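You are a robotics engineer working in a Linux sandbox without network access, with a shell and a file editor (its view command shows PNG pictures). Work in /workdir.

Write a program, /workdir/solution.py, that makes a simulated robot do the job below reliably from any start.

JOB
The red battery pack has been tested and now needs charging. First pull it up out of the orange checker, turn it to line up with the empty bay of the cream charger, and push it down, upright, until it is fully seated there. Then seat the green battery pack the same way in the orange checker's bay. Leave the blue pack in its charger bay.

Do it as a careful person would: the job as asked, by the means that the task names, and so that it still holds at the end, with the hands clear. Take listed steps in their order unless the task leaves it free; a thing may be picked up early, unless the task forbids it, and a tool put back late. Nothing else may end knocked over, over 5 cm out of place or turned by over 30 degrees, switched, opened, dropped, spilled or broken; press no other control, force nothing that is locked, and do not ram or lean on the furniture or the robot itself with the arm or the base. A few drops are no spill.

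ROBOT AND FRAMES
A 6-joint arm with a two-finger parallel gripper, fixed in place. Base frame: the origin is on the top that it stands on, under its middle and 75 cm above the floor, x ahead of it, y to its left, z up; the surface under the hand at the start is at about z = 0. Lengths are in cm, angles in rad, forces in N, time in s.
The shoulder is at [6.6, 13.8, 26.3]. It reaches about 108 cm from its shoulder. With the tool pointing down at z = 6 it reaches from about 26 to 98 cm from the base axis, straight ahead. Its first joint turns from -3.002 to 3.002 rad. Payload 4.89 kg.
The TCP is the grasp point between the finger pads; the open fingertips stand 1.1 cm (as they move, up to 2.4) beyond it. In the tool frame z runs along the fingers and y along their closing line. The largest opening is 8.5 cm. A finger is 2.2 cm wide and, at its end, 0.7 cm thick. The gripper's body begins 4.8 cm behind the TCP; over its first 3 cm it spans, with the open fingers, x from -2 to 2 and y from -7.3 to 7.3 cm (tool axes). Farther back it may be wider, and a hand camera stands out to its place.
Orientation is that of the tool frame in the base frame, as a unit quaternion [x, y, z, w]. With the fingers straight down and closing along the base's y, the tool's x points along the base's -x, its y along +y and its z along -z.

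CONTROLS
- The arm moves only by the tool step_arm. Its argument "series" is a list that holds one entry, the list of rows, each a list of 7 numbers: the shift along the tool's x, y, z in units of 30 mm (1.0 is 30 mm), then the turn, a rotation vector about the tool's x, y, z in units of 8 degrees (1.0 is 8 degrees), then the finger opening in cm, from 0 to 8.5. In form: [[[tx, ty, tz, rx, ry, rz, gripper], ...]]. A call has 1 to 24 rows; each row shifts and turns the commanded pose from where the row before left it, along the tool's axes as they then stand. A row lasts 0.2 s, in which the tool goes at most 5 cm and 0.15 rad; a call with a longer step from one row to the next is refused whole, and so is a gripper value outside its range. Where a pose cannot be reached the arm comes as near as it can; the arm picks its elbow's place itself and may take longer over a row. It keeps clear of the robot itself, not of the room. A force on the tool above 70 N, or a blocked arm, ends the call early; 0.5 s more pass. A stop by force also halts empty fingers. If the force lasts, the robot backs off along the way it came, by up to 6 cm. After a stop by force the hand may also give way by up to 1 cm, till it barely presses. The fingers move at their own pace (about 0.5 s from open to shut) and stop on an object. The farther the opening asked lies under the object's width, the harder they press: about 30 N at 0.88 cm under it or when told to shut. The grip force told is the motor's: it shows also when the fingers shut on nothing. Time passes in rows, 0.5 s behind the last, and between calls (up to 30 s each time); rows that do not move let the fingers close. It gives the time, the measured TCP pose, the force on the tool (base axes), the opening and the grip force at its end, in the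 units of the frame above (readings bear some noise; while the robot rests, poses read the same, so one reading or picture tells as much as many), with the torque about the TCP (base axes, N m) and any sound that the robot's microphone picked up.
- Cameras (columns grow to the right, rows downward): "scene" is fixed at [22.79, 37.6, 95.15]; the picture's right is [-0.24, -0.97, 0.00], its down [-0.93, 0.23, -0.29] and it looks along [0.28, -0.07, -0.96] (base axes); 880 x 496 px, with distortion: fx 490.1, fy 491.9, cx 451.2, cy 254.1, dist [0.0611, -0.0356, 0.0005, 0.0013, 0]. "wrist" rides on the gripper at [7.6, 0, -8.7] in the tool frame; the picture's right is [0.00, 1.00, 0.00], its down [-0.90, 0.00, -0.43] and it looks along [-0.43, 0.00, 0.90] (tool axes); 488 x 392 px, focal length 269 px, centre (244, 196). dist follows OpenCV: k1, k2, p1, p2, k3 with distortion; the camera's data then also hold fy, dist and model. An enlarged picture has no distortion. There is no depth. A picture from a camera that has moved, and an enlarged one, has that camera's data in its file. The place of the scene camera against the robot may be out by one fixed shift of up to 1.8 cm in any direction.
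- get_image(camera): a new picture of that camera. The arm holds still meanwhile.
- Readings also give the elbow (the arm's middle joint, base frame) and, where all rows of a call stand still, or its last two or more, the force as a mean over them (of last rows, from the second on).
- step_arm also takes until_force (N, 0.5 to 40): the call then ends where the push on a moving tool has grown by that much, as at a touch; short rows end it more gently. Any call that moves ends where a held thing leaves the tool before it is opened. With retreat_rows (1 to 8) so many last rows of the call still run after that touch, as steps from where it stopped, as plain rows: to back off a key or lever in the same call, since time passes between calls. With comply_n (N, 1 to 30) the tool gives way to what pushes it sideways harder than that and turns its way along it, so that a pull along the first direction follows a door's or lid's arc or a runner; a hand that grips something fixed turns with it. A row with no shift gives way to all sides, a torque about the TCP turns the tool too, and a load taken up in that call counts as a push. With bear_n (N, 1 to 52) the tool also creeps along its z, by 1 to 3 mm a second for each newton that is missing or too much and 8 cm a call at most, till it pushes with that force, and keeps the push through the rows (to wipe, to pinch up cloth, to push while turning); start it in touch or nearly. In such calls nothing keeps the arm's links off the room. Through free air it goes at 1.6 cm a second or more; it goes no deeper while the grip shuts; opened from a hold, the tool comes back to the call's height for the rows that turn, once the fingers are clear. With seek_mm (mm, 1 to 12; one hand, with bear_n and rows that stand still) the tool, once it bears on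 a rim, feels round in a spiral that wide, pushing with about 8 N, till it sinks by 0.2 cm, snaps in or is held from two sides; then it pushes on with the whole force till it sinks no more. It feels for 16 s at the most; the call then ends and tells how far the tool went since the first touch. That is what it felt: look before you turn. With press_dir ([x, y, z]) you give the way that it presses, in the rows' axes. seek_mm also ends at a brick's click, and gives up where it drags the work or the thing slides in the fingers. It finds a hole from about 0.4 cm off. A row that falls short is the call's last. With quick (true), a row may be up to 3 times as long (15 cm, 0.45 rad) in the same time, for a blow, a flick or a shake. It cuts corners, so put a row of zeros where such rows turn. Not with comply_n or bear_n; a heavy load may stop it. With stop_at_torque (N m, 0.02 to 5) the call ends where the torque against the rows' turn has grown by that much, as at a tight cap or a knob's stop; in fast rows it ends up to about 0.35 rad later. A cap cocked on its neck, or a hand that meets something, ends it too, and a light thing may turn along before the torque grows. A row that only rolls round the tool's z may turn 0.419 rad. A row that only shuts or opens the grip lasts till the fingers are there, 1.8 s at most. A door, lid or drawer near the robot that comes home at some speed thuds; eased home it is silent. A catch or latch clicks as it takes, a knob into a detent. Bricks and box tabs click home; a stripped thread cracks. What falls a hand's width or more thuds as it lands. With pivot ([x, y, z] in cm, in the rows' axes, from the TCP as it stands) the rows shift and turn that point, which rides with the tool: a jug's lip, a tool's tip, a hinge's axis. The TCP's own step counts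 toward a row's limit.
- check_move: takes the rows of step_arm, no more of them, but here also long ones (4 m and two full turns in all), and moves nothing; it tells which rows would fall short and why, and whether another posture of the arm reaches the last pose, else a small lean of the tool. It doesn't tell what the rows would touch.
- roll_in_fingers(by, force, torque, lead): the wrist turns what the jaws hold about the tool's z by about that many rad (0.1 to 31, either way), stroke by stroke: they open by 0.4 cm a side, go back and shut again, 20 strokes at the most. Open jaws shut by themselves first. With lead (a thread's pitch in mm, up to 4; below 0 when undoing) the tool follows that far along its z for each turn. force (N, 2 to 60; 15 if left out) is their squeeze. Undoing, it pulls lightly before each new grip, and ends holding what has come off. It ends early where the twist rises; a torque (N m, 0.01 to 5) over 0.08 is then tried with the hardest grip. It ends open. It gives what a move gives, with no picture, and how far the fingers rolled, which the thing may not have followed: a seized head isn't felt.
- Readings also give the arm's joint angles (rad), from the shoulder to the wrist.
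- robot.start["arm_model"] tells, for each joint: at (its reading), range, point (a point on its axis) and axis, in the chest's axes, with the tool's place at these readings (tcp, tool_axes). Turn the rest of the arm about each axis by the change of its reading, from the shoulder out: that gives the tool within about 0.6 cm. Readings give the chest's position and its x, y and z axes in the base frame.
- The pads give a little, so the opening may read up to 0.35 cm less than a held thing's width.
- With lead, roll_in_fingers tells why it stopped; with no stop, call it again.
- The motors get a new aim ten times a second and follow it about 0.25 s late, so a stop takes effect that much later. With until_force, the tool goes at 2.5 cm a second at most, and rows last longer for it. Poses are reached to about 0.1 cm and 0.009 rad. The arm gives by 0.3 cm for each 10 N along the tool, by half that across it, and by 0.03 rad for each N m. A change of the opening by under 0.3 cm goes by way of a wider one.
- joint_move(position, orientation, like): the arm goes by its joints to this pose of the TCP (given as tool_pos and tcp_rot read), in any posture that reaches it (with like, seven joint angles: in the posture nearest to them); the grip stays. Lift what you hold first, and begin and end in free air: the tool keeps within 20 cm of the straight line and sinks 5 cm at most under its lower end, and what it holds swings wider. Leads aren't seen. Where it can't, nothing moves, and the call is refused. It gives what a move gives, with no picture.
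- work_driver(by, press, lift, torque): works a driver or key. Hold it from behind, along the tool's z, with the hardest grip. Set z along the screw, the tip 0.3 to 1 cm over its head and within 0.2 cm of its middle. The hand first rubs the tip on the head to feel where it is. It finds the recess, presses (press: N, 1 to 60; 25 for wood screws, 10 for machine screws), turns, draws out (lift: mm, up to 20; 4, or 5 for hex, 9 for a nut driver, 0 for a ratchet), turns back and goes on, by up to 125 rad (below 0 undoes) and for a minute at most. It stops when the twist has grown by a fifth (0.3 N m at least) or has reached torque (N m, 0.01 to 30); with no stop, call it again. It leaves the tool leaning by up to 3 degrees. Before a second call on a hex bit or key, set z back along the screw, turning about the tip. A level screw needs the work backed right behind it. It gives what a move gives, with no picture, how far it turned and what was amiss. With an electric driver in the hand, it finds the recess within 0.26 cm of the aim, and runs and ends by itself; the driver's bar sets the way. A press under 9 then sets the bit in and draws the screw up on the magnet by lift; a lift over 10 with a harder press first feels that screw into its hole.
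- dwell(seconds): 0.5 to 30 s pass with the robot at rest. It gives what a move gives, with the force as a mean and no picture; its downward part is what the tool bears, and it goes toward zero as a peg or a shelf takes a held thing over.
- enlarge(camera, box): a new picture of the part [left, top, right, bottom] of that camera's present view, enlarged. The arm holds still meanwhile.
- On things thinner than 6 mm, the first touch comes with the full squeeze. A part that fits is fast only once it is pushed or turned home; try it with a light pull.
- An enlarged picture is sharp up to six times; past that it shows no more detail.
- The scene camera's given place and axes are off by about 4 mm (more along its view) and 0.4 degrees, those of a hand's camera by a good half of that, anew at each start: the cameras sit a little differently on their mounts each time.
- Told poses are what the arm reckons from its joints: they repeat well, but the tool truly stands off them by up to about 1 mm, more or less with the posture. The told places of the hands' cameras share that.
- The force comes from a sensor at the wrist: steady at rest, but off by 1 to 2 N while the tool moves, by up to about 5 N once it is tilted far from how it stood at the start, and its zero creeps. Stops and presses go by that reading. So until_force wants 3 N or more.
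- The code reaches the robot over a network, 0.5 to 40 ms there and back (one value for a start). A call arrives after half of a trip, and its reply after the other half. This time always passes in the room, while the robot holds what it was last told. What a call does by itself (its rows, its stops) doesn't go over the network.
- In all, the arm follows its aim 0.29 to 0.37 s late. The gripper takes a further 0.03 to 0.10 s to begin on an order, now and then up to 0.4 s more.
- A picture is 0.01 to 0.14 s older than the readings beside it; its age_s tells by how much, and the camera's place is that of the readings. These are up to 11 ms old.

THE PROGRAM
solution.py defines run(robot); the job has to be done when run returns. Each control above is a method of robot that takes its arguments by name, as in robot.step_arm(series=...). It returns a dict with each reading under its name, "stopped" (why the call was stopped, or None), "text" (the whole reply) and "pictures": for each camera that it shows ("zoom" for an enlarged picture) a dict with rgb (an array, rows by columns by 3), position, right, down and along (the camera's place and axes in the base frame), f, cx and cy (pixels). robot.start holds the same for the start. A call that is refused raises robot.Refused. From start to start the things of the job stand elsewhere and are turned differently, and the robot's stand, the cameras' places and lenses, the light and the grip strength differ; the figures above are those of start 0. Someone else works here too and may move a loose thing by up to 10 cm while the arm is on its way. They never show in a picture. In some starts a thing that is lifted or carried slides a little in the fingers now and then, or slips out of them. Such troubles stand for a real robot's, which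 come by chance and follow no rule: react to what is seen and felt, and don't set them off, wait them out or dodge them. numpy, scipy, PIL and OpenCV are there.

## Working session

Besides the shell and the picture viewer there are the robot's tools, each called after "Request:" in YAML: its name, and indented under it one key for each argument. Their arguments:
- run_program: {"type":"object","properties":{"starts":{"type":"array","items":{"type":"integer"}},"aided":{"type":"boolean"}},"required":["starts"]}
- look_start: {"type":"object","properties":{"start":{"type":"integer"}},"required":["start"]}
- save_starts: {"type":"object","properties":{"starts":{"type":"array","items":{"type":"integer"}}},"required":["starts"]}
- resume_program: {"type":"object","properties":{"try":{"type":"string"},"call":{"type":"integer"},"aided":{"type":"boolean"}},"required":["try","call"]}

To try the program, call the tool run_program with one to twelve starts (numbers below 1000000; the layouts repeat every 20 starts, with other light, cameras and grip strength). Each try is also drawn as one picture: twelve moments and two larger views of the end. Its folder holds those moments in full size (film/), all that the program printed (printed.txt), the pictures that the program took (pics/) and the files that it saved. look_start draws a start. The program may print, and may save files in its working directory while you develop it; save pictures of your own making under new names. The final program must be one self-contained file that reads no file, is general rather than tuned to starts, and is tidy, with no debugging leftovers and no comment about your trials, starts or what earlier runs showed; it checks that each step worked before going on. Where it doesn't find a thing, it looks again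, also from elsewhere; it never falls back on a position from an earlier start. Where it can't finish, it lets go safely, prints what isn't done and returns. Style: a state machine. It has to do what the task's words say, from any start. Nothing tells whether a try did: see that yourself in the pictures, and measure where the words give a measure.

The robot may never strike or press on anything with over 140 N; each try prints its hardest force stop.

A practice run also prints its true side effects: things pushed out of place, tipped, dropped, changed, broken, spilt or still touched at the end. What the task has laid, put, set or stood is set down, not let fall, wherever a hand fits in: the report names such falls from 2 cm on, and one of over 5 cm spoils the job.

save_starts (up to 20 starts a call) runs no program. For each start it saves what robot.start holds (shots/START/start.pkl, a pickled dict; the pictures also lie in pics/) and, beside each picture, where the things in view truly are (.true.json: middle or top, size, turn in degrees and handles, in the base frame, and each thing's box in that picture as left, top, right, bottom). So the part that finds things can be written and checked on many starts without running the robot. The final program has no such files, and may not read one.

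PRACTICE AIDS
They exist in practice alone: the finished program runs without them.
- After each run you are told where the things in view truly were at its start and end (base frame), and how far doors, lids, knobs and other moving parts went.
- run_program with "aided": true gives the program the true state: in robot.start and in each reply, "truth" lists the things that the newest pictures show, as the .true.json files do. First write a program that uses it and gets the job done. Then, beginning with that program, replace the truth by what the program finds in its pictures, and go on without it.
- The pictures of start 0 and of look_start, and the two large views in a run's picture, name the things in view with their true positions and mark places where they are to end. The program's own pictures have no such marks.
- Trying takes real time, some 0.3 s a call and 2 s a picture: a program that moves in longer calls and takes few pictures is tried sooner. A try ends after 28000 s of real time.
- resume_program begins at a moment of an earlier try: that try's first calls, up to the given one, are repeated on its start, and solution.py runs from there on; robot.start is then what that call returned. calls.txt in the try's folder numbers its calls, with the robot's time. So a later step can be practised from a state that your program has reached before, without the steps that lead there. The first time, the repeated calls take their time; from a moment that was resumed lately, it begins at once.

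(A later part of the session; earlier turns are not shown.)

View /workdir/dev/m0.png

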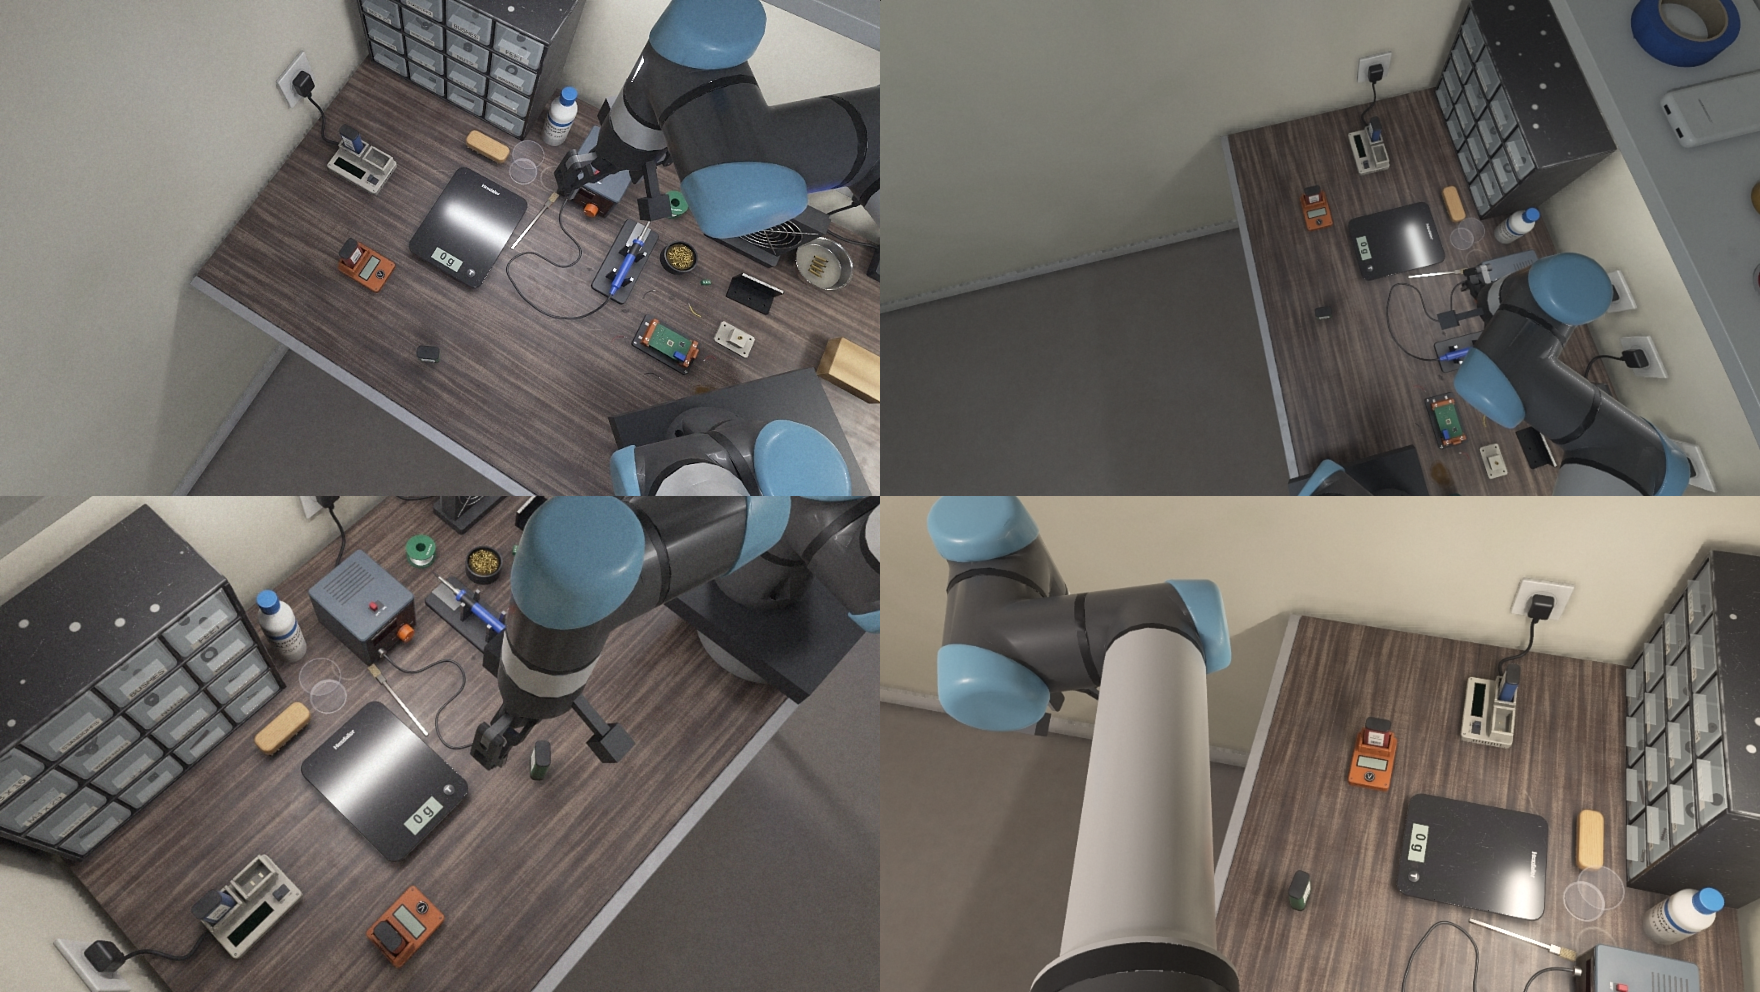

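View /workdir/dev/m1.png

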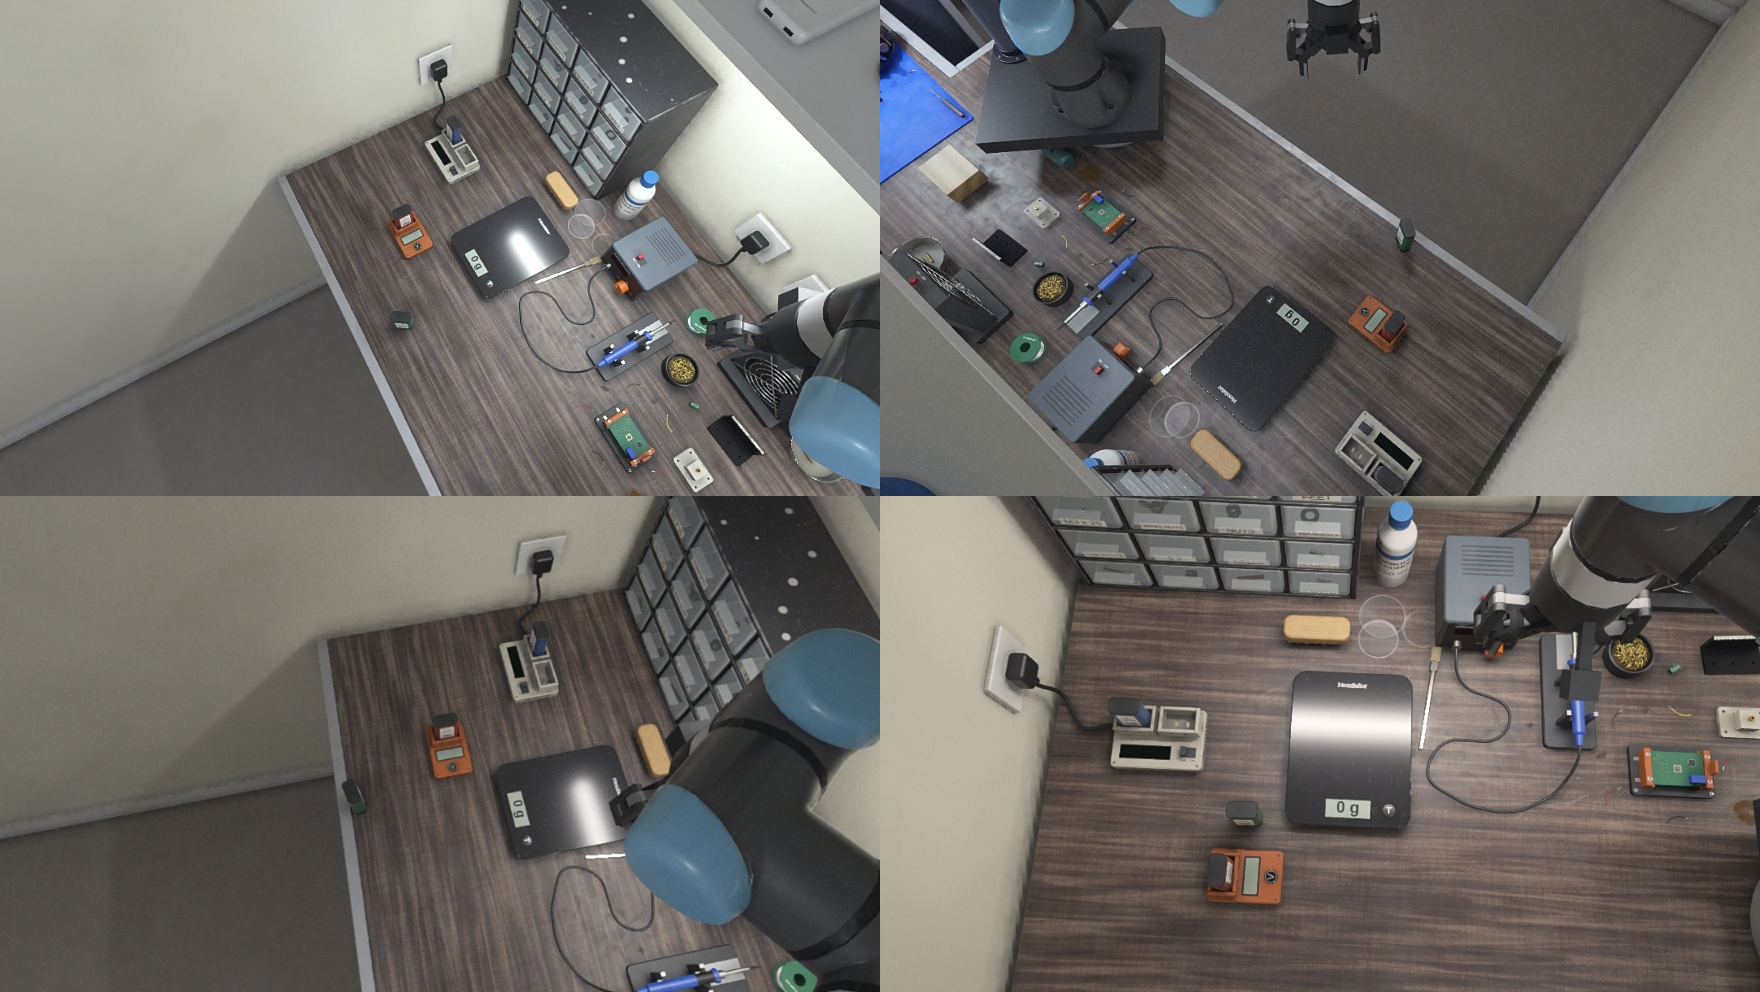

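View /workdir/dev/m2.png

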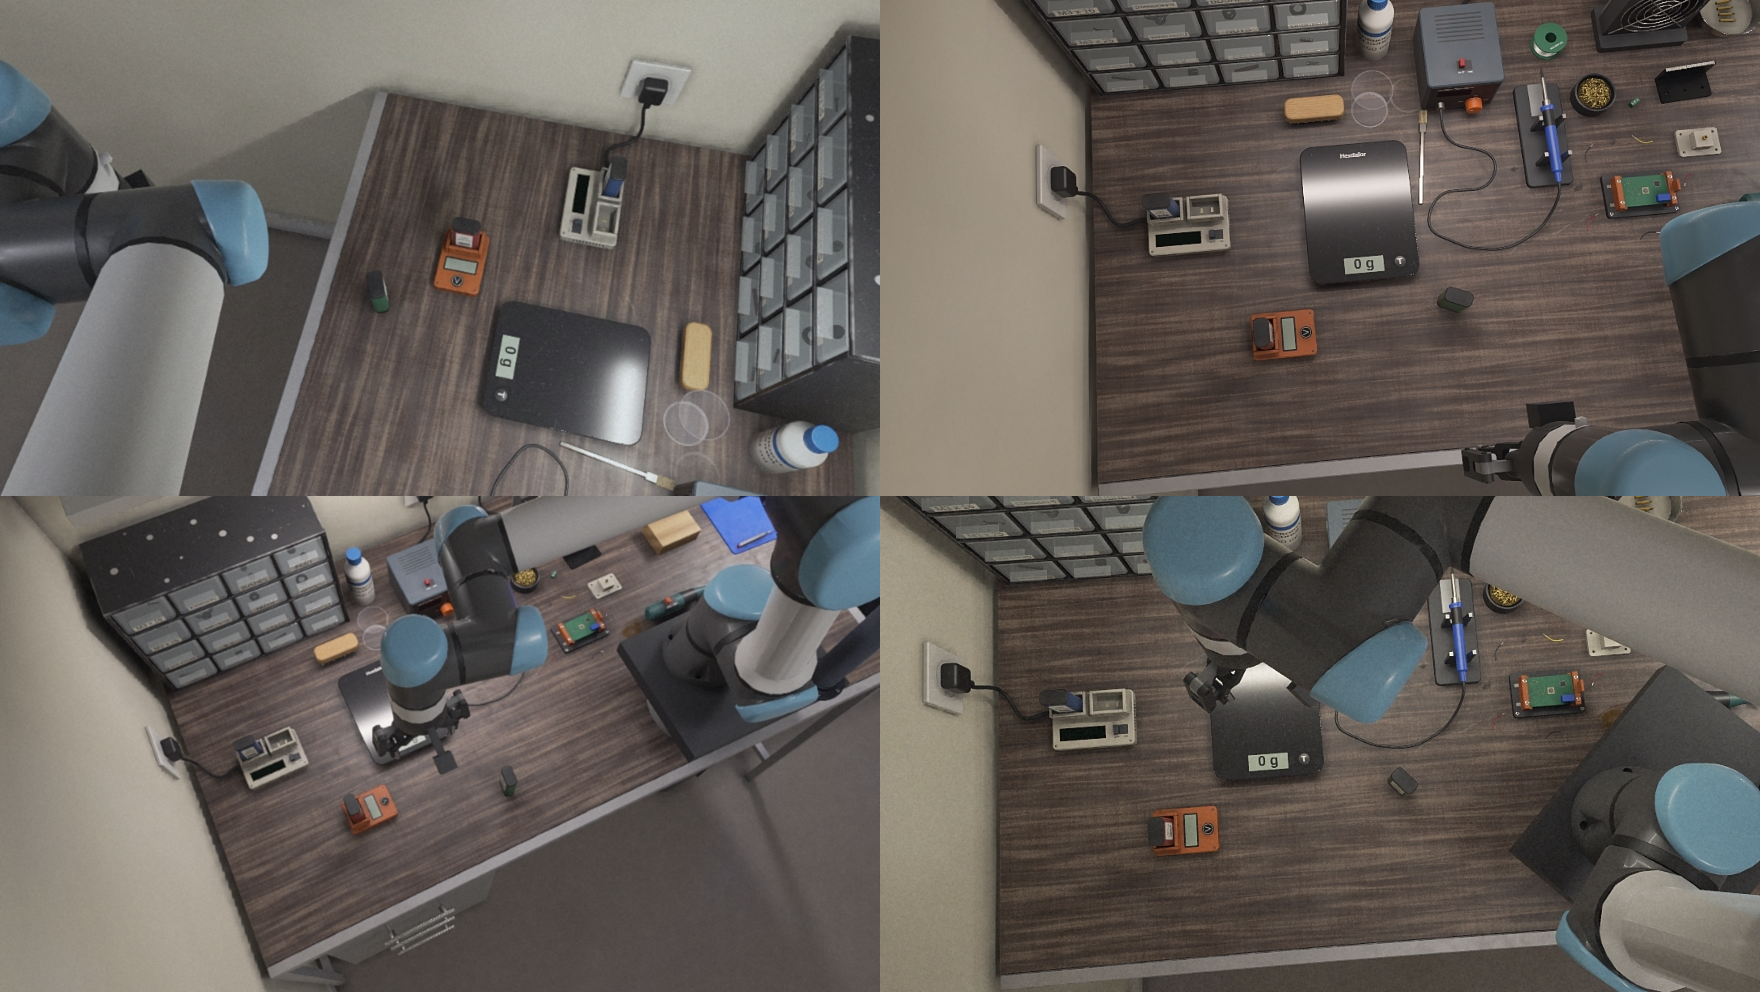

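View /workdir/dev/m3.png

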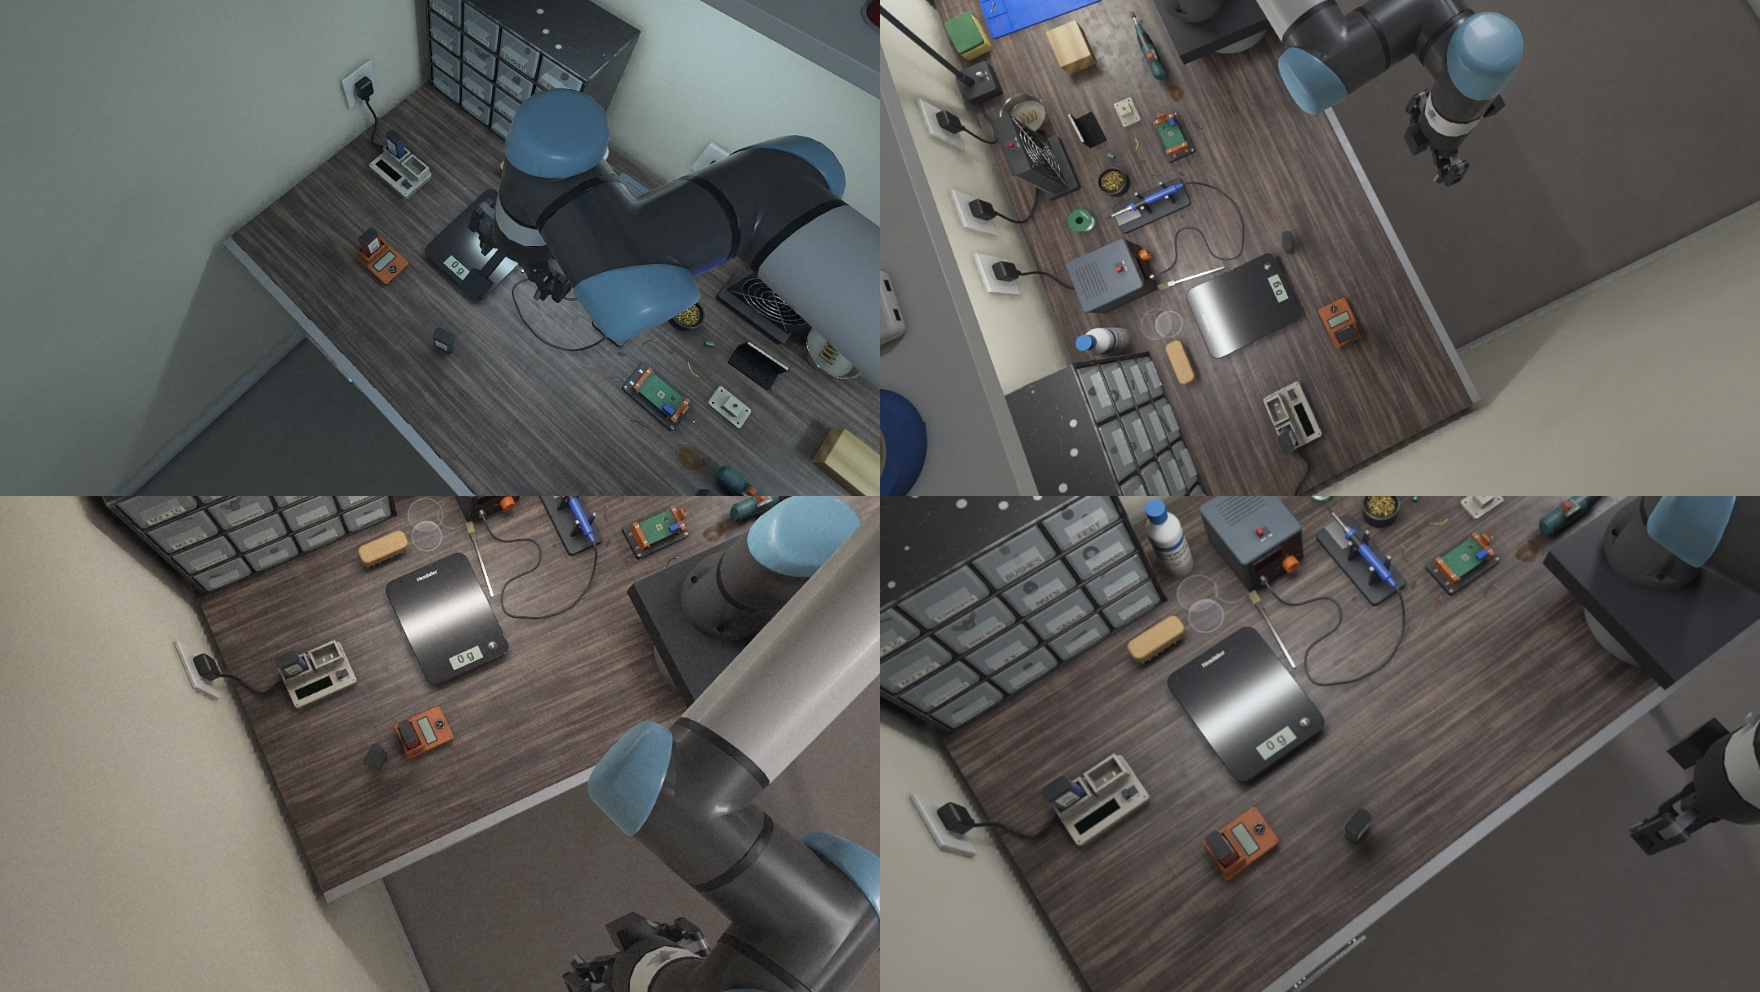

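View /workdir/dev/m4.png

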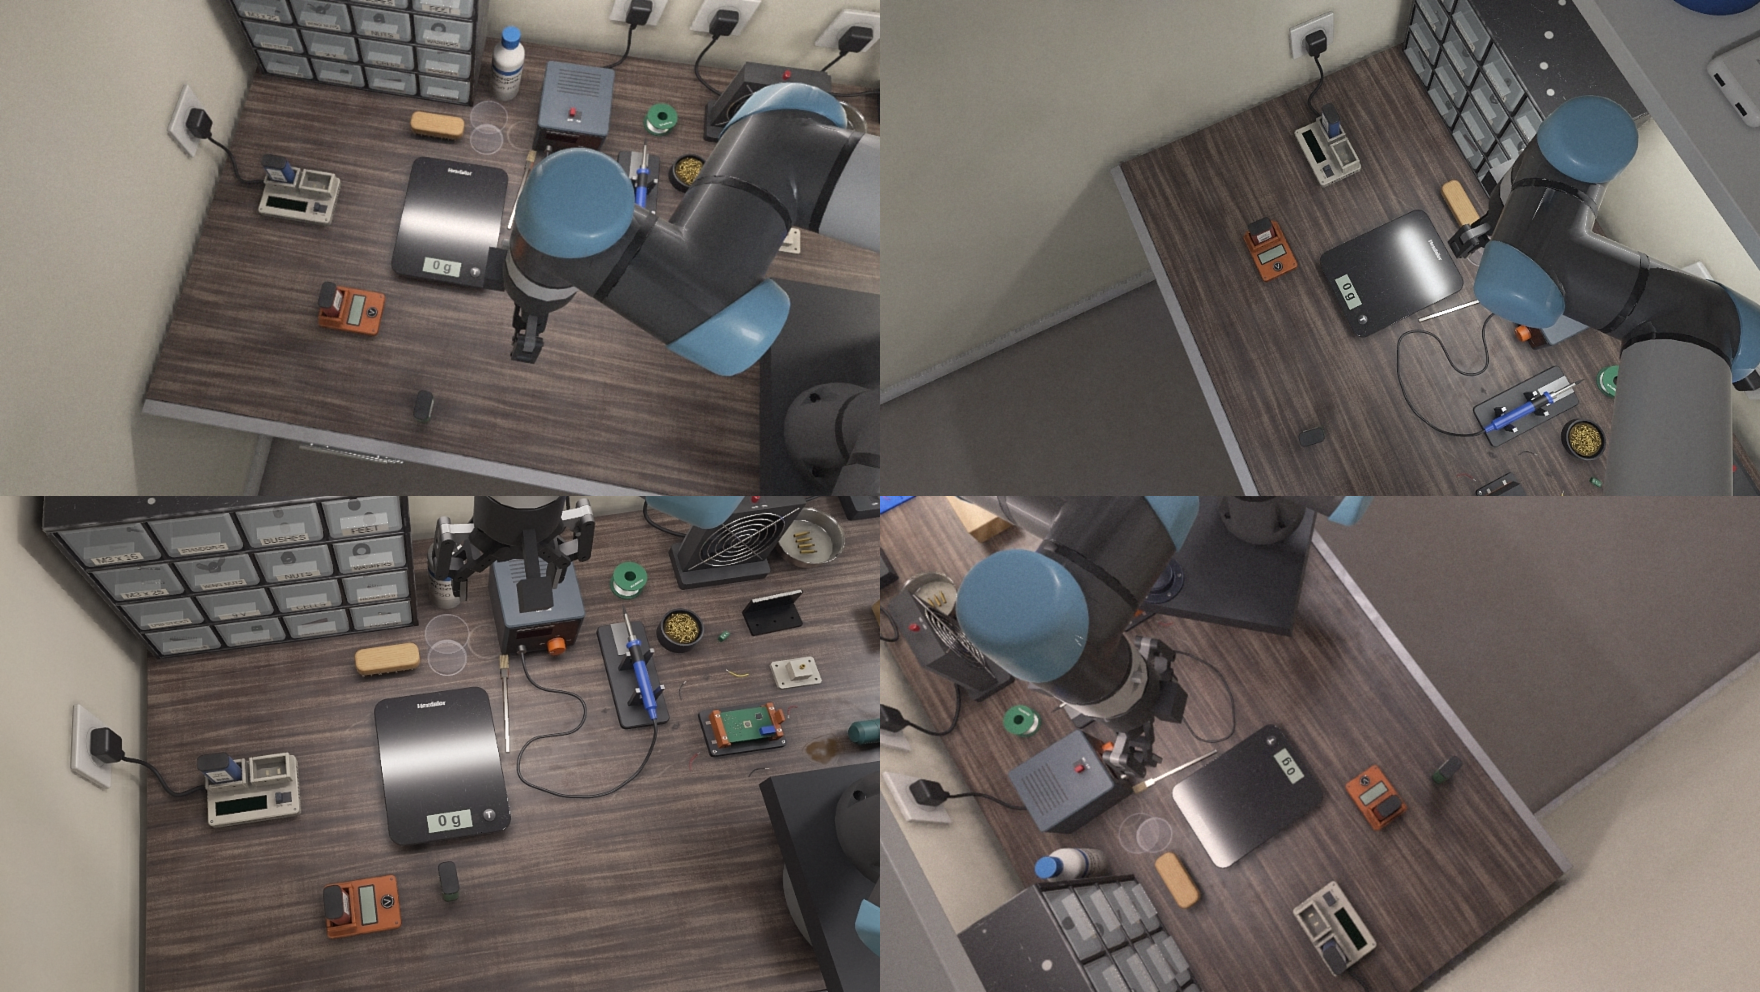

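```bash
cd /workdir; cat > dev/base.py <<'E'
import numpy as np, pickle
from scipy.spatial.transform import Rotation as Rot
DOWN=np.diag([-1.,1,-1])
def rz(a): return Rot.from_rotvec([0,0,a]).as_matrix()
def ry(a): return Rot.from_rotvec([0,a,0]).as_matrix()
def ori(h,t=0): return rz(h)@DOWN@ry(t)
def wrap(a): return (a+np.pi)%(2*np.pi)-np.pi
class Arm:
    def __init__(s,robot):
        s.r=robot; s.last=robot.start; s.grip=8.5; s.n=0; s.t=0
    @property
    def p(s): return np.array(s.last['tool_pos'])
    @property
    def R(s): return Rot.from_quat(s.last['tcp_rot']).as_matrix()
    def step(s,rows,**k):
        for i in range(0,len(rows),24):
            s.last=s.r.step_arm(series=[[list(map(float,r)) for r in rows[i:i+24]]],**k)
            if s.last['stopped']: break
        l=s.last
        print('  t',l['clock'],l['tool_pos'],l['tcp_rot'],'F',l['ft_force'],'M',l['moment'],'w',l['gripper_width'],l['gripper_force'],l['stopped'],l.get('sound'),list(l['pictures']))
        return s.last
    def go(s,p,h,t=0,step=4.0,**k):
        p=np.array(p,float); p0=s.p; R0=s.R
        q=s.last['joint angles']; h0=np.arctan2(-R0[0,1],R0[1,1]); h0=q[0]-q[6]+wrap(h0-q[0]+q[6])
        q1=np.arctan2(p[1],p[0])-np.arcsin(13.7/np.hypot(*p[:2]))
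        h=q1+wrap(h-q1)
        A=rz(-h0)@R0; B=ori(0,t); w=Rot.from_matrix(A.T@B).as_rotvec()
        n=int(np.ceil(max(np.linalg.norm(p-p0)/step,np.hypot(h-h0,np.linalg.norm(w))/0.14,1)))
        Rs=[rz(h0+(h-h0)*i/n)@A@Rot.from_rotvec(w*i/n).as_matrix() for i in range(n+1)]
        rows=[[*(Rs[i].T@(p-p0)/n/3),*(Rot.from_matrix(Rs[i].T@Rs[i+1]).as_rotvec()/np.radians(8)),s.grip] for i in range(n)]
        print('go',p.round(2),round(np.degrees(h)),round(np.degrees(t)))
        return s.step(rows,**k)
    def fingers(s,w,n=1):
        s.grip=w; print('fingers',w); return s.step([[0]*6+[w]]*n)
    def save(s,r,name):
        pickle.dump({k:v for k,v in r.items()},open(f'{s.n:02d}_{name}.pkl','wb')); s.n+=1
    def pic(s,name,cam='wrist'):
        r=s.r.get_image(camera=cam); r['tool']=(s.p,s.R); s.save(r,name); return r['pictures'][cam]
    def zoom(s,name,cam,P,X,rad):
        d=np.array(X)-P['position']; z=d@P['along']; u=P['cx']+P['f']*(d@P['right'])/z; v=P['cy']+P['f']*(d@P['down'])/z; a=rad*P['f']/z
        H,W=P['rgb'].shape[:2]
        r=s.r.enlarge(camera=cam,box=[int(max(0,u-a)),int(max(0,v-a)),int(min(W,u+a)),int(min(H,v+a))]); r['tool']=(s.p,s.R); s.save(r,name); return r
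E
cat dev/base.py > solution.py; cat >> solution.py <<'E'
def run(robot):
    a=Arm(robot); T=robot.start['truth']
    print(type(T), T if not isinstance(T,list) else len(T))
    if isinstance(T,dict): T=T.get('things') or T['scene']
    packs=[t for t in T if t['name']=='battery pack']
    red=[t for t in packs if t['centre'][2]>4.5][0]; green=[t for t in packs if t['centre'][2]<4.5][0]
    bay=[t for t in T if t['name']=='second charger bay'][0]
    S=robot.start['pictures']['scene']
    r=a.zoom('s_red','scene',S,red['centre'],10); print(r['text'],{k:(v if k!='rgb' else v.shape) for k,v in r['pictures']['zoom'].items()})
    a.zoom('s_bay','scene',S,bay['top'],12)
    a.zoom('s_green','scene',S,green['centre'],8)
    for nm,X,hs in (('green',green['centre'],[green['yaw']+90,green['yaw']+180,green['yaw']+270]),('red',red['centre'],[red['yaw']+180,red['yaw']+90,red['yaw']]),('bay',bay['top'],[bay['yaw']+90,bay['yaw']+180])):
        for h in hs:
            h=np.radians(h)
            if nm=='green' and a.n==3: a.go([X[0],X[1],33],h)
            r=a.go([X[0],X[1],14],h)
            P=a.pic(nm); r=a.zoom(nm+'_z','wrist',P,[X[0],X[1],4],7)
    print(r['text'],{k:(v if k!='rgb' else v.shape) for k,v in r['pictures']['zoom'].items()})
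    h=np.radians(red['yaw']+180); X=red['centre']
    a.grip=5
    a.go([X[0],X[1],14],h); a.go([X[0],X[1],7.4],h,step=2); a.pic('pre')
    r=a.fingers(0); print(r['text']); a.pic('held')
    for z in (7.6,7.8,8.0,8.3,8.7,9.5,11,14):
        a.go([X[0],X[1],z],h,step=1)
    P=a.pic('lifted'); a.zoom('lifted_z','wrist',P,[X[0],X[1],10],5)
    X=bay['top']; h=np.radians(bay['yaw']+180)
    a.go([X[0],X[1],14],h); a.go([X[0],X[1],11.5],h); a.pic('over'); a.zoom('s_over','scene',S,[X[0],X[1],7],10)
    for z in (10,9,8.5,8.2,8.0,7.8,7.6,7.4,7.2,7.0):
        r=a.go([X[0],X[1],z],h,step=1,until_force=30)
    print(r['text']); a.pic('seated')
    a.fingers(5); a.go([X[0],X[1],14],h); a.pic('after')
    X=red['centre']
    for h in (90,180):
        a.go([X[0],X[1],12],np.radians(red['yaw']+h)); P=a.pic('empty'); a.zoom('empty_z','wrist',P,[X[0],X[1],3],7)
E
```

```text
(no output)
```

Request:
run_program:
  starts: [0]
  aided: true

```text
start 0: the program ran to its end; ended at 58 s after 67 calls; force stops 0; side effects: none; picture: runs/002_start0/film.png
truly, at the start (base frame, cm): battery pack middle [54.6, 50.3, 5.2], turned -45.0 degrees; second charger bay top [74.4, 41.6, 1.6], turned -135.0 degrees; battery pack middle [32.7, 40.2, 3.6], turned -109.0 degrees; checker bay top [54.6, 50.3, 1.6], turned -45.0 degrees; soldering station switch middle [57.6, 1.1, 9.4], slid to 0.0 (shut 0.0, open 1.0); rubber foot middle [77.5, 12.1, 23.4], turned -150.0 degrees; soldering iron middle [42.5, -2.9, 4.2], turned -135.0 degrees; heat dial middle [53.0, 1.9, 2.7], turned to 0.0 degrees (shut 0.0, open 180.0); iron cord middle [42.9, 12.3, 0.7]; lid middle [72.5, 3.2, 14.4], turned -135.0 degrees; flux brush middle [54.3, 13.0, 0.4], turned -53.0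 degrees; soldering station middle [59.8, -1.8, 4.4], turned -135.0 degrees; rubber foot middle [80.4, 11.6, 23.4], turned -138.0 degrees; iron stand middle [41.7, -2.1, 2.9], turned -135.0 degrees; bench scale tare button middle [46.2, 28.7, 1.9], slid to -0.0 (shut 0.0, open 0.2); top right parts cabinet drawer middle [81.8, 8.7, 24.8], slid to 0.0 (shut 0.0, open 12.5)
truly, at the end (base frame, cm): battery pack middle [74.4, 41.6, 5.2], turned -135.0 degrees; second charger bay top [74.4, 41.6, 1.6], turned -135.0 degrees; battery pack middle [32.7, 40.2, 3.6], turned -109.0 degrees; checker bay top [54.6, 50.3, 1.6], turned -45.0 degrees; pack checker middle [52.7, 48.5, 1.9], turned -45.0 degrees; checker button middle [50.3, 46.1, 1.8], slid to -0.0 (shut 0.0, open 0.2); pack charger middle [75.0, 45.2, 1.9], turned -135.0 degrees; bench scale tare button middle [46.2, 28.7, 1.9], slid to -0.0 (shut 0.0, open 0.2); battery pack middle [78.6, 45.8, 5.2], turned -135.0 degrees; bench scale middle [56.2, 26.5, 0.9], turned -135.0 degrees; pack charger cord middle [86.2, 51.3, 2.6]; pack charger plug middle [89.7, 52.9, 12.0], turned -45.0 degrees; board brush middle [72.1, 18.4, 1.7], turned -135.0 degrees; flux brush middle [54.3, 13.0, 0.4], turned -53.0 degrees; rinsing beaker middle [65.8, 12.0, 3.8], turned -135.0 degrees; iron cord middle [42.9, 12.3, 0.7]
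truly, parts that move: soldering station switch slides from 0 (shut) to 10 (open) mm: 0 at the start, 0 to 0 on the way, 0 at the end; heat dial turns from 0 (shut) to 180 (open) degrees: 0 at the start, 0 to 0 on the way, 0 at the end; bench scale tare button slides from 0 (shut) to 2 (open) mm: -0 at the start, -0 to -0 on the way, -0 at the end; top right parts cabinet drawer slides from 0 (shut) to 125 (open) mm: 0 at the start, 0 to 0 on the way, 0 at the end; checker button slides from 0 (shut) to 2 (open) mm: -0 at the start, -0 to -0 on the way, -0 at the end; charger switch slides from 0 (shut) to 10 (open) mm: 0 at the start, 0 to 0 on the way, 0 at the end
  t 41.9 [74.3, 41.61, 9.95] [-0.382, 0.924, 0.0, 0.001] F [-0.2, 0.1, -0.6] M [-0.01, -0.03, 0.02] w 2.19 29.6 None None []
go [74.4 41.6  9. ] 45 0
  t 42.9 [74.37, 41.59, 9.0] [-0.382, 0.924, 0.004, -0.003] F [0.2, -0.6, -0.7] M [0.08, 0.02, 0.0] w 2.19 30.2 None None []
go [74.4 41.6  8.5] 45 0
  t 43.7 [74.45, 41.62, 8.49] [-0.382, 0.924, -0.003, -0.001] F [0.1, -0.3, -0.4] M [0.07, 0.01, 0.01] w 2.19 30.1 None None []
go [74.4 41.6  8.2] 45 0
  t 44.5 [74.48, 41.6, 8.21] [-0.382, 0.924, 0.0, 0.001] F [0.2, -0.1, -0.5] M [0.02, 0.03, 0.01] w 2.19 29.9 None None []
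go [74.4 41.6  8. ] 45 0
  t 45.2 [74.34, 41.66, 8.04] [-0.382, 0.924, 0.0, 0.001] F [0.2, -0.2, -0.5] M [0.04, 0.04, 0.02] w 2.19 29.4 None None []
go [74.4 41.6  7.8] 45 0
  t 46.0 [74.41, 41.51, 7.78] [-0.382, 0.924, 0.0, 0.001] F [-0.1, 0.0, -0.8] M [0.01, -0.02, 0.01] w 2.19 29.6 None None []
go [74.4 41.6  7.6] 45 0
  t 46.8 [74.39, 41.62, 7.6] [-0.386, 0.923, -0.004, -0.001] F [0.2, -0.1, -0.4] M [0.03, 0.04, 0.0] w 2.19 30.3 None None []
go [74.4 41.6  7.4] 45 0
  t 47.6 [74.4, 41.61, 7.34] [-0.382, 0.924, 0.004, -0.002] F [-0.4, -0.4, -0.7] M [0.05, -0.05, 0.01] w 2.19 29.7 None None []
go [74.4 41.6  7.2] 45 0
  t 48.4 [74.41, 41.63, 7.33] [-0.382, 0.924, 0.001, 0.002] F [0.0, 0.0, 2.4] M [0.03, -0.01, 0.0] w 2.19 29.5 None None []
go [74.4 41.6  7. ] 45 0
  t 49.2 [74.42, 41.64, 7.32] [-0.382, 0.924, -0.001, 0.0] F [-0.9, 2.0, 8.1] M [0.11, 0.03, 0.01] w 2.19 29.6 None None []
clock: 49.2
tool_pos: [74.42, 41.64, 7.32]
tcp_rot: [-0.382, 0.924, -0.001, 0.0]
ft_force: [-0.9, 2.0, 8.1]
moment: [0.11, 0.03, 0.01]
gripper_width: 2.19
gripper_force: 29.6
joint angles: [0.379, 0.958, 0.0, 1.124, 2.084, 1.573, -0.405]
elbow: [38.11, 13.5, 50.71]
joints allow a turn about the tool's z of: [3.316, -2.618]
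chest position: [-0.0, -0.01, 26.3]
chest axes: [[1.0, 0.0, 0.0002], [0.0, 1.0, 0.0001], [-0.0002, -0.0001, 1.0]]
fingers 5
  t 50.7 [74.4, 41.63, 7.32] [-0.382, 0.924, -0.001, 0.0] F [-0.1, -0.1, 0.3] M [0.03, -0.01, 0.0] w 5.0 0.1 None None []
go [74.4 41.6 14. ] 45 0
  t 51.6 [74.4, 41.55, 13.53] [-0.382, 0.924, -0.001, 0.0] F [-0.4, -0.1, 0.2] M [0.03, -0.04, 0.0] w 5.0 0.1 None None []
go [54.6 50.3 12. ] 45 0
  t 54.3 [54.61, 50.25, 12.09] [-0.386, 0.923, 0.001, -0.002] F [-0.2, -0.3, 0.3] M [0.05, -0.02, -0.01] w 5.0 0.0 None None []
go [54.6 50.3 12. ] 135 0
  t 58.2 [54.59, 50.17, 12.02] [0.923, -0.385, -0.002, -0.001] F [0.1, -0.5, 0.3] M [0.08, 0.02, 0.0] w 5.0 0.1 None None []
```

```bash
cd /workdir; ls runs/002_start0 runs/002_start0/pics| head -90; head -110 runs/002_start0/printed.txt | cut -c1-600
```

```text
runs/002_start0:
00_s_red.pkl
01_s_bay.pkl
02_s_green.pkl
03_green.pkl
04_green_z.pkl
05_green.pkl
06_green_z.pkl
07_green.pkl
08_green_z.pkl
09_red.pkl
10_red_z.pkl
11_red.pkl
12_red_z.pkl
13_red.pkl
14_red_z.pkl
15_bay.pkl
16_bay_z.pkl
17_bay.pkl
18_bay_z.pkl
19_pre.pkl
20_held.pkl
21_lifted.pkl
22_lifted_z.pkl
23_over.pkl
24_s_over.pkl
25_seated.pkl
26_after.pkl
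27_empty.pkl
28_empty_z.pkl
29_empty.pkl
30_empty_z.pkl
calls.txt
film
film.png
pics
printed.txt
solution.py

runs/002_start0/pics:
000_scene.json
000_scene.png
000_wrist.json
000_wrist.png
001_zoom.json
001_zoom.png
002_zoom.json
002_zoom.png
003_zoom.json
003_zoom.png
006_wrist.json
006_wrist.png
007_zoom.json
007_zoom.png
010_wrist.json
010_wrist.png
011_zoom.json
011_zoom.png
013_wrist.json
013_wrist.png
014_zoom.json
014_zoom.png
017_wrist.json
017_wrist.png
018_zoom.json
018_zoom.png
020_wrist.json
020_wrist.png
021_zoom.json
021_zoom.png
024_wrist.json
024_wrist.png
025_zoom.json
025_zoom.png
027_wrist.json
027_wrist.png
028_zoom.json
028_zoom.png
030_wrist.json
030_wrist.png
031_zoom.json
031_zoom.png
035_wrist.json
035_wrist.png
037_wrist.json
037_wrist.png
047_wrist.json
047_wrist.png
048_zoom.json
048_zoom.png
<class 'list'> 16
4.80 times; it has an f, cx and cy of its own {'position': array([22.79, 37.6 , 95.15]), 'right': array([-0.2406, -0.9706,  0.    ]), 'down': array([-0.9283,  0.2301, -0.2921]), 'along': array([ 0.2835, -0.0703, -0.9564]), 'f': 2354.5, 'cx': 938.6, 'cy': 258.6, 'age_s': 0.088, 'rgb': (497, 880, 3)}
go [32.7 40.2 33. ] -19 0
  t 2.5 [32.66, 40.24, 33.05] [0.166, 0.986, 0.001, -0.002] F [-0.6, -0.3, 0.1] M [0.07, -0.09, 0.0] w 8.52 0.1 None None []
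go [32.7 40.2 14. ] -19 0
  t 4.1 [32.79, 40.11, 13.9] [0.166, 0.986, -0.001, 0.001] F [-0.4, -0.7, 0.8] M [0.12, -0.06, -0.01] w 8.52 0.1 None None []
go [32.7 40.2 14. ] 71 0
  t 7.2 [32.69, 40.18, 14.07] [-0.581, 0.814, 0.002, 0.001] F [-0.2, 0.0, 0.2] M [0.0, -0.05, 0.01] w 8.52 0.1 None None []
go [32.7 40.2 14. ] 161 0
  t 10.2 [32.74, 40.17, 13.96] [0.987, -0.16, 0.001, 0.003] F [0.0, 0.0, 0.2] M [0.02, 0.01, 0.0] w 8.52 0.2 None None []
go [54.6 50.3 14. ] 135 0
  t 12.3 [54.69, 50.19, 13.96] [0.922, -0.387, 0.002, 0.001] F [-0.2, -0.1, 0.0] M [0.02, -0.02, 0.01] w 8.52 0.0 None None []
go [54.6 50.3 14. ] 45 0
  t 15.3 [54.52, 50.3, 13.99] [-0.385, 0.923, 0.0, 0.0] F [-0.1, -0.5, 0.2] M [0.08, 0.0, 0.01] w 8.52 0.0 None None []
go [54.6 50.3 14. ] -45 0
  t 18.4 [54.62, 50.28, 14.0] [0.384, 0.923, 0.002, 0.0] F [-0.3, 0.1, 0.0] M [-0.01, -0.05, 0.0] w 8.52 0.0 None None []
go [74.4 41.6 14. ] -45 0
  t 20.2 [74.5, 41.58, 13.95] [0.383, 0.924, -0.003, -0.003] F [0.2, -0.1, -0.1] M [0.0, 0.03, 0.01] w 8.52 0.1 None None []
go [74.4 41.6 14. ] 45 0
  t 23.3 [74.36, 41.66, 13.95] [-0.383, 0.924, 0.002, 0.001] F [-0.4, -0.1, 0.4] M [0.03, -0.06, 0.02] w 8.52 0.1 None None []
2.10 times; it has an f, cx and cy of its own {'position': array([69.02, 36.24, 22.62]), 'right': array([-0.7104,  0.7038,  0.0017]), 'down': array([0.6354, 0.6403, 0.4317]), 'along': array([ 0.3027,  0.3077, -0.902 ]), 'f': 563.1, 'cx': 247.1, 'cy': 230.6, 'age_s': 0.026, 'rgb': (392, 488, 3)}
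go [54.6 50.3 14. ] 135 0
  t 26.3 [54.56, 50.3, 13.95] [0.924, -0.383, 0.004, -0.002] F [-0.1, -0.2, 0.1] M [0.04, -0.01, 0.01] w 5.0 0.2 None None []
go [54.6 50.3  7.4] 135 0
  t 27.7 [54.55, 50.23, 7.33] [0.925, -0.38, -0.002, -0.001] F [0.0, 0.0, 0.5] M [0.01, 0.0, 0.02] w 5.0 0.1 None None []
fingers 0
  t 29.5 [54.54, 50.23, 7.32] [0.925, -0.38, -0.001, 0.002] F [0.2, -0.4, 1.0] M [0.07, -0.04, 0.02] w 2.19 29.7 None None []
clock: 29.5
tool_pos: [54.54, 50.23, 7.32]
tcp_rot: [0.925, -0.38, -0.001, 0.002]
ft_force: [0.2, -0.4, 1.0]
mean force: [0.16, -0.13, 0.94]
moment: [0.07, -0.04, 0.02]
gripper_width: 2.19
gripper_force: 29.7
joint angles: [0.609, 0.754, 0.0, 1.532, 2.281, 1.573, -1.751]
elbow: [29.42, 17.19, 57.28]
joints allow a turn about the tool's z of: [4.712, -1.222]
chest position: [-0.0, -0.01, 26.3]
chest axes: [[1.0, 0.0, 0.0], [0.0, 1.0, 0.0], [0.0, 0.0, 1.0]]
go [54.6 50.3  7.6] 135 0
  t 30.3 [54.56, 50.33, 7.6] [0.923, -0.384, -0.001, 0.002] F [-0.1, -0.2, -0.6] M [0.02, 0.01, -0.01] w 2.19 29.4 None None []
go [54.6 50.3  7.8] 135 0
  t 31.1 [54.67, 50.32, 7.82] [0.923, -0.384, -0.001, -0.002] F [-0.2, -0.1, -0.3] M [0.02, -0.02, -0.01] w 2.19 29.9 None None []
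go [54.6 50.3  8. ] 135 0
  t 31.9 [54.58, 50.34, 7.99] [0.925, -0.38, 0.003, -0.003] F [-0.3, -0.2, -0.9] M [0.05, -0.04, 0.0] w 2.19 29.6 None None []
go [54.6 50.3  8.3] 135 0
  t 32.7 [54.59, 50.31, 8.34] [0.923, -0.384, -0.001, 0.002] F [-0.1, -0.5, -0.8] M [0.08, -0.01, 0.0] w 2.19 30.0 None None []
go [54.6 50.3  8.7] 135 0
  t 33.5 [54.64, 50.27, 8.72] [0.923, -0.384, -0.001, 0.002] F [-0.1, 0.0, -1.1] M [0.01, 0.0, -0.01] w 2.19 30.0 None None []
go [54.6 50.3  9.5] 135 0
  t 34.3 [54.53, 50.3, 9.42] [0.925, -0.38, -0.001, -0.002] F [-0.1, 0.0, -1.2] M [0.01, 0.0, -0.01] w 2.19 29.6 None None []
go [54.6 50.3 11. ] 135 0
  t 35.3 [54.64, 50.27, 10.98] [0.923, -0.384, -0.001, 0.003] F [-0.3, -0.1, -0.8] M [0.02, -0.04, -0.02] w 2.19 30.2 None None []
go [54.6 50.3 14. ] 135 0
  t 36.6 [54.6, 50.31, 14.04] [0.923, -0.384, 0.003, -0.002] F [0.1, -0.4, -0.8] M [0.06, 0.01, -0.01] w 2.19 29.7 None None []
go [74.4 41.6 14. ] 45 0
  t 39.7 [74.42, 41.67, 13.97] [-0.386, 0.923, 0.0, 0.001] F [0.0, 0.2, -0.7] M [-0.01, 0.01, 0.02] w 2.19 29.8 None None []
go [74.4 41.6 11.5] 45 0
  t 40.6 [74.41, 41.56, 11.55] [-0.382, 0.924, 0.0, 0.001] F [0.2, 0.0, -0.8] M [0.02, 0.02, 0.02] w 2.19 29.8 None None []
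go [74.4 41.6 10. ] 45 0
  t 41.9 [74.3, 41.61, 9.95] [-0.382, 0.924, 0.0, 0.001] F [-0.2, 0.1, -0.6] M [-0.01, -0.03, 0.02] w 2.19 29.6 None None []
go [74.4 41.6  9. ] 45 0
  t 42.9 [74.37, 41.59, 9.0] [-0.382, 0.924, 0.004, -0.003] F [0.2, -0.6, -0.7] M [0.08, 0.02, 0.0] w 2.19 30.2 None None []
go [74.4 41.6  8.5] 45 0
  t 43.7 [74.45, 41.62, 8.49] [-0.382, 0.924, -0.003, -0.001] F [0.1, -0.3, -0.4] M [0.07, 0.01, 0.01] w 2.19 30.1 None None []
go [74.4 41.6  8.2] 45 0
  t 44.5 [74.48, 41.6, 8.21] [-0.382, 0.924, 0.0, 0.001] F [0.2, -0.1, -0.5] M [0.02, 0.03, 0.01] w 2.19 29.9 None None []
go [74.4 41.6  8. ] 45 0
  t 45.2 [74.34, 41.66, 8.04] [-0.382, 0.924, 0.0, 0.001] F [0.2, -0.2, -0.5] M [0.04, 0.04, 0.02] w 2.19 29.4 None None []
go [74.4 41.6  7.8] 45 0
  t 46.0 [74.41, 41.51, 7.78] [-0.382, 0.924, 0.0, 0.001] F [-0.1, 0.0, -0.8] M [0.01, -0.02, 0.01] w 2.19 29.6 None None []
go [74.4 41.6  7.6] 45 0
  t 46.8 [74.39, 41.62, 7.6] [-0.386, 0.923, -0.004, -0.001] F [0.2, -0.1, -0.4] M [0.03, 0.04, 0.0] w 2.19 30.3 None None []
go [74.4 41.6  7.4] 45 0
  t 47.6 [74.4, 41.61, 7.34] [-0.382, 0.924, 0.004, -0.002] F [-0.4, -0.4, -0.7] M [0.05, -0.05, 0.01] w 2.19 29.7 None None []
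go [74.4 41.6  7.2] 45 0
  t 48.4 [74.41, 41.63, 7.33] [-0.382, 0.924, 0.001, 0.002] F [0.0, 0.0, 2.4] M [0.03, -0.01, 0.0] w 2.19 29.5 None None []
go [74.4 41.6  7. ] 45 0
  t 49.2 [74.42, 41.64, 7.32] [-0.382, 0.924, -0.001, 0.0] F [-0.9, 2.0, 8.1] M [0.11, 0.03, 0.01] w 2.19 29.6 None None []
clock: 49.2
tool_pos: [74.42, 41.64, 7.32]
tcp_rot: [-0.382, 0.924, -0.001, 0.0]
ft_force: [-0.9, 2.0, 8.1]
moment: [0.11, 0.03, 0.01]
gripper_width: 2.19
gripper_force: 29.6
joint angles: [0.379, 0.958, 0.0, 1.124, 2.084, 1.573, -0.405]
elbow: [38.11, 13.5, 50.71]
joints allow a turn about the tool's z of: [3.316, -2.618]
chest position: [-0.0, -0.01, 26.3]
chest axes: [[1.0, 0.0, 0.0002], [0.0, 1.0, 0.0001], [-0.0002, -0.0001, 1.0]]
fingers 5
  t 50.7 [74.4, 41.63, 7.32] [-0.382, 0.924, -0.001, 0.0] F [-0.1, -0.1, 0.3] M [0.03, -0.01, 0.0] w 5.0 0.1 None None []
go [74.4 41.6 14. ] 45 0
  t 51.6 [74.4, 41.55, 13.53] [-0.382, 0.924, -0.001, 0.0] F [-0.4, -0.1, 0.2] M [0.03, -0.04, 0.0] w 5.0 0.1 None None []
go [54.6 50.3 12. ] 45 0
  t 54.3 [54.61, 50.25, 12.09] [-0.386, 0.923, 0.001, -0.002] F [-0.2, -0.3, 0.3] M [0.05, -0.02, -0.01] w 5.0 0.0 None None []
go [54.6 50.3 12. ] 135 0
  t 58.2 [54.59, 50.17, 12.02] [0.923, -0.385, -0.002, -0.001] F [0.1, -0.5, 0.3] M [0.08, 0.02, 0.0] w 5.0 0.1 None None []
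```

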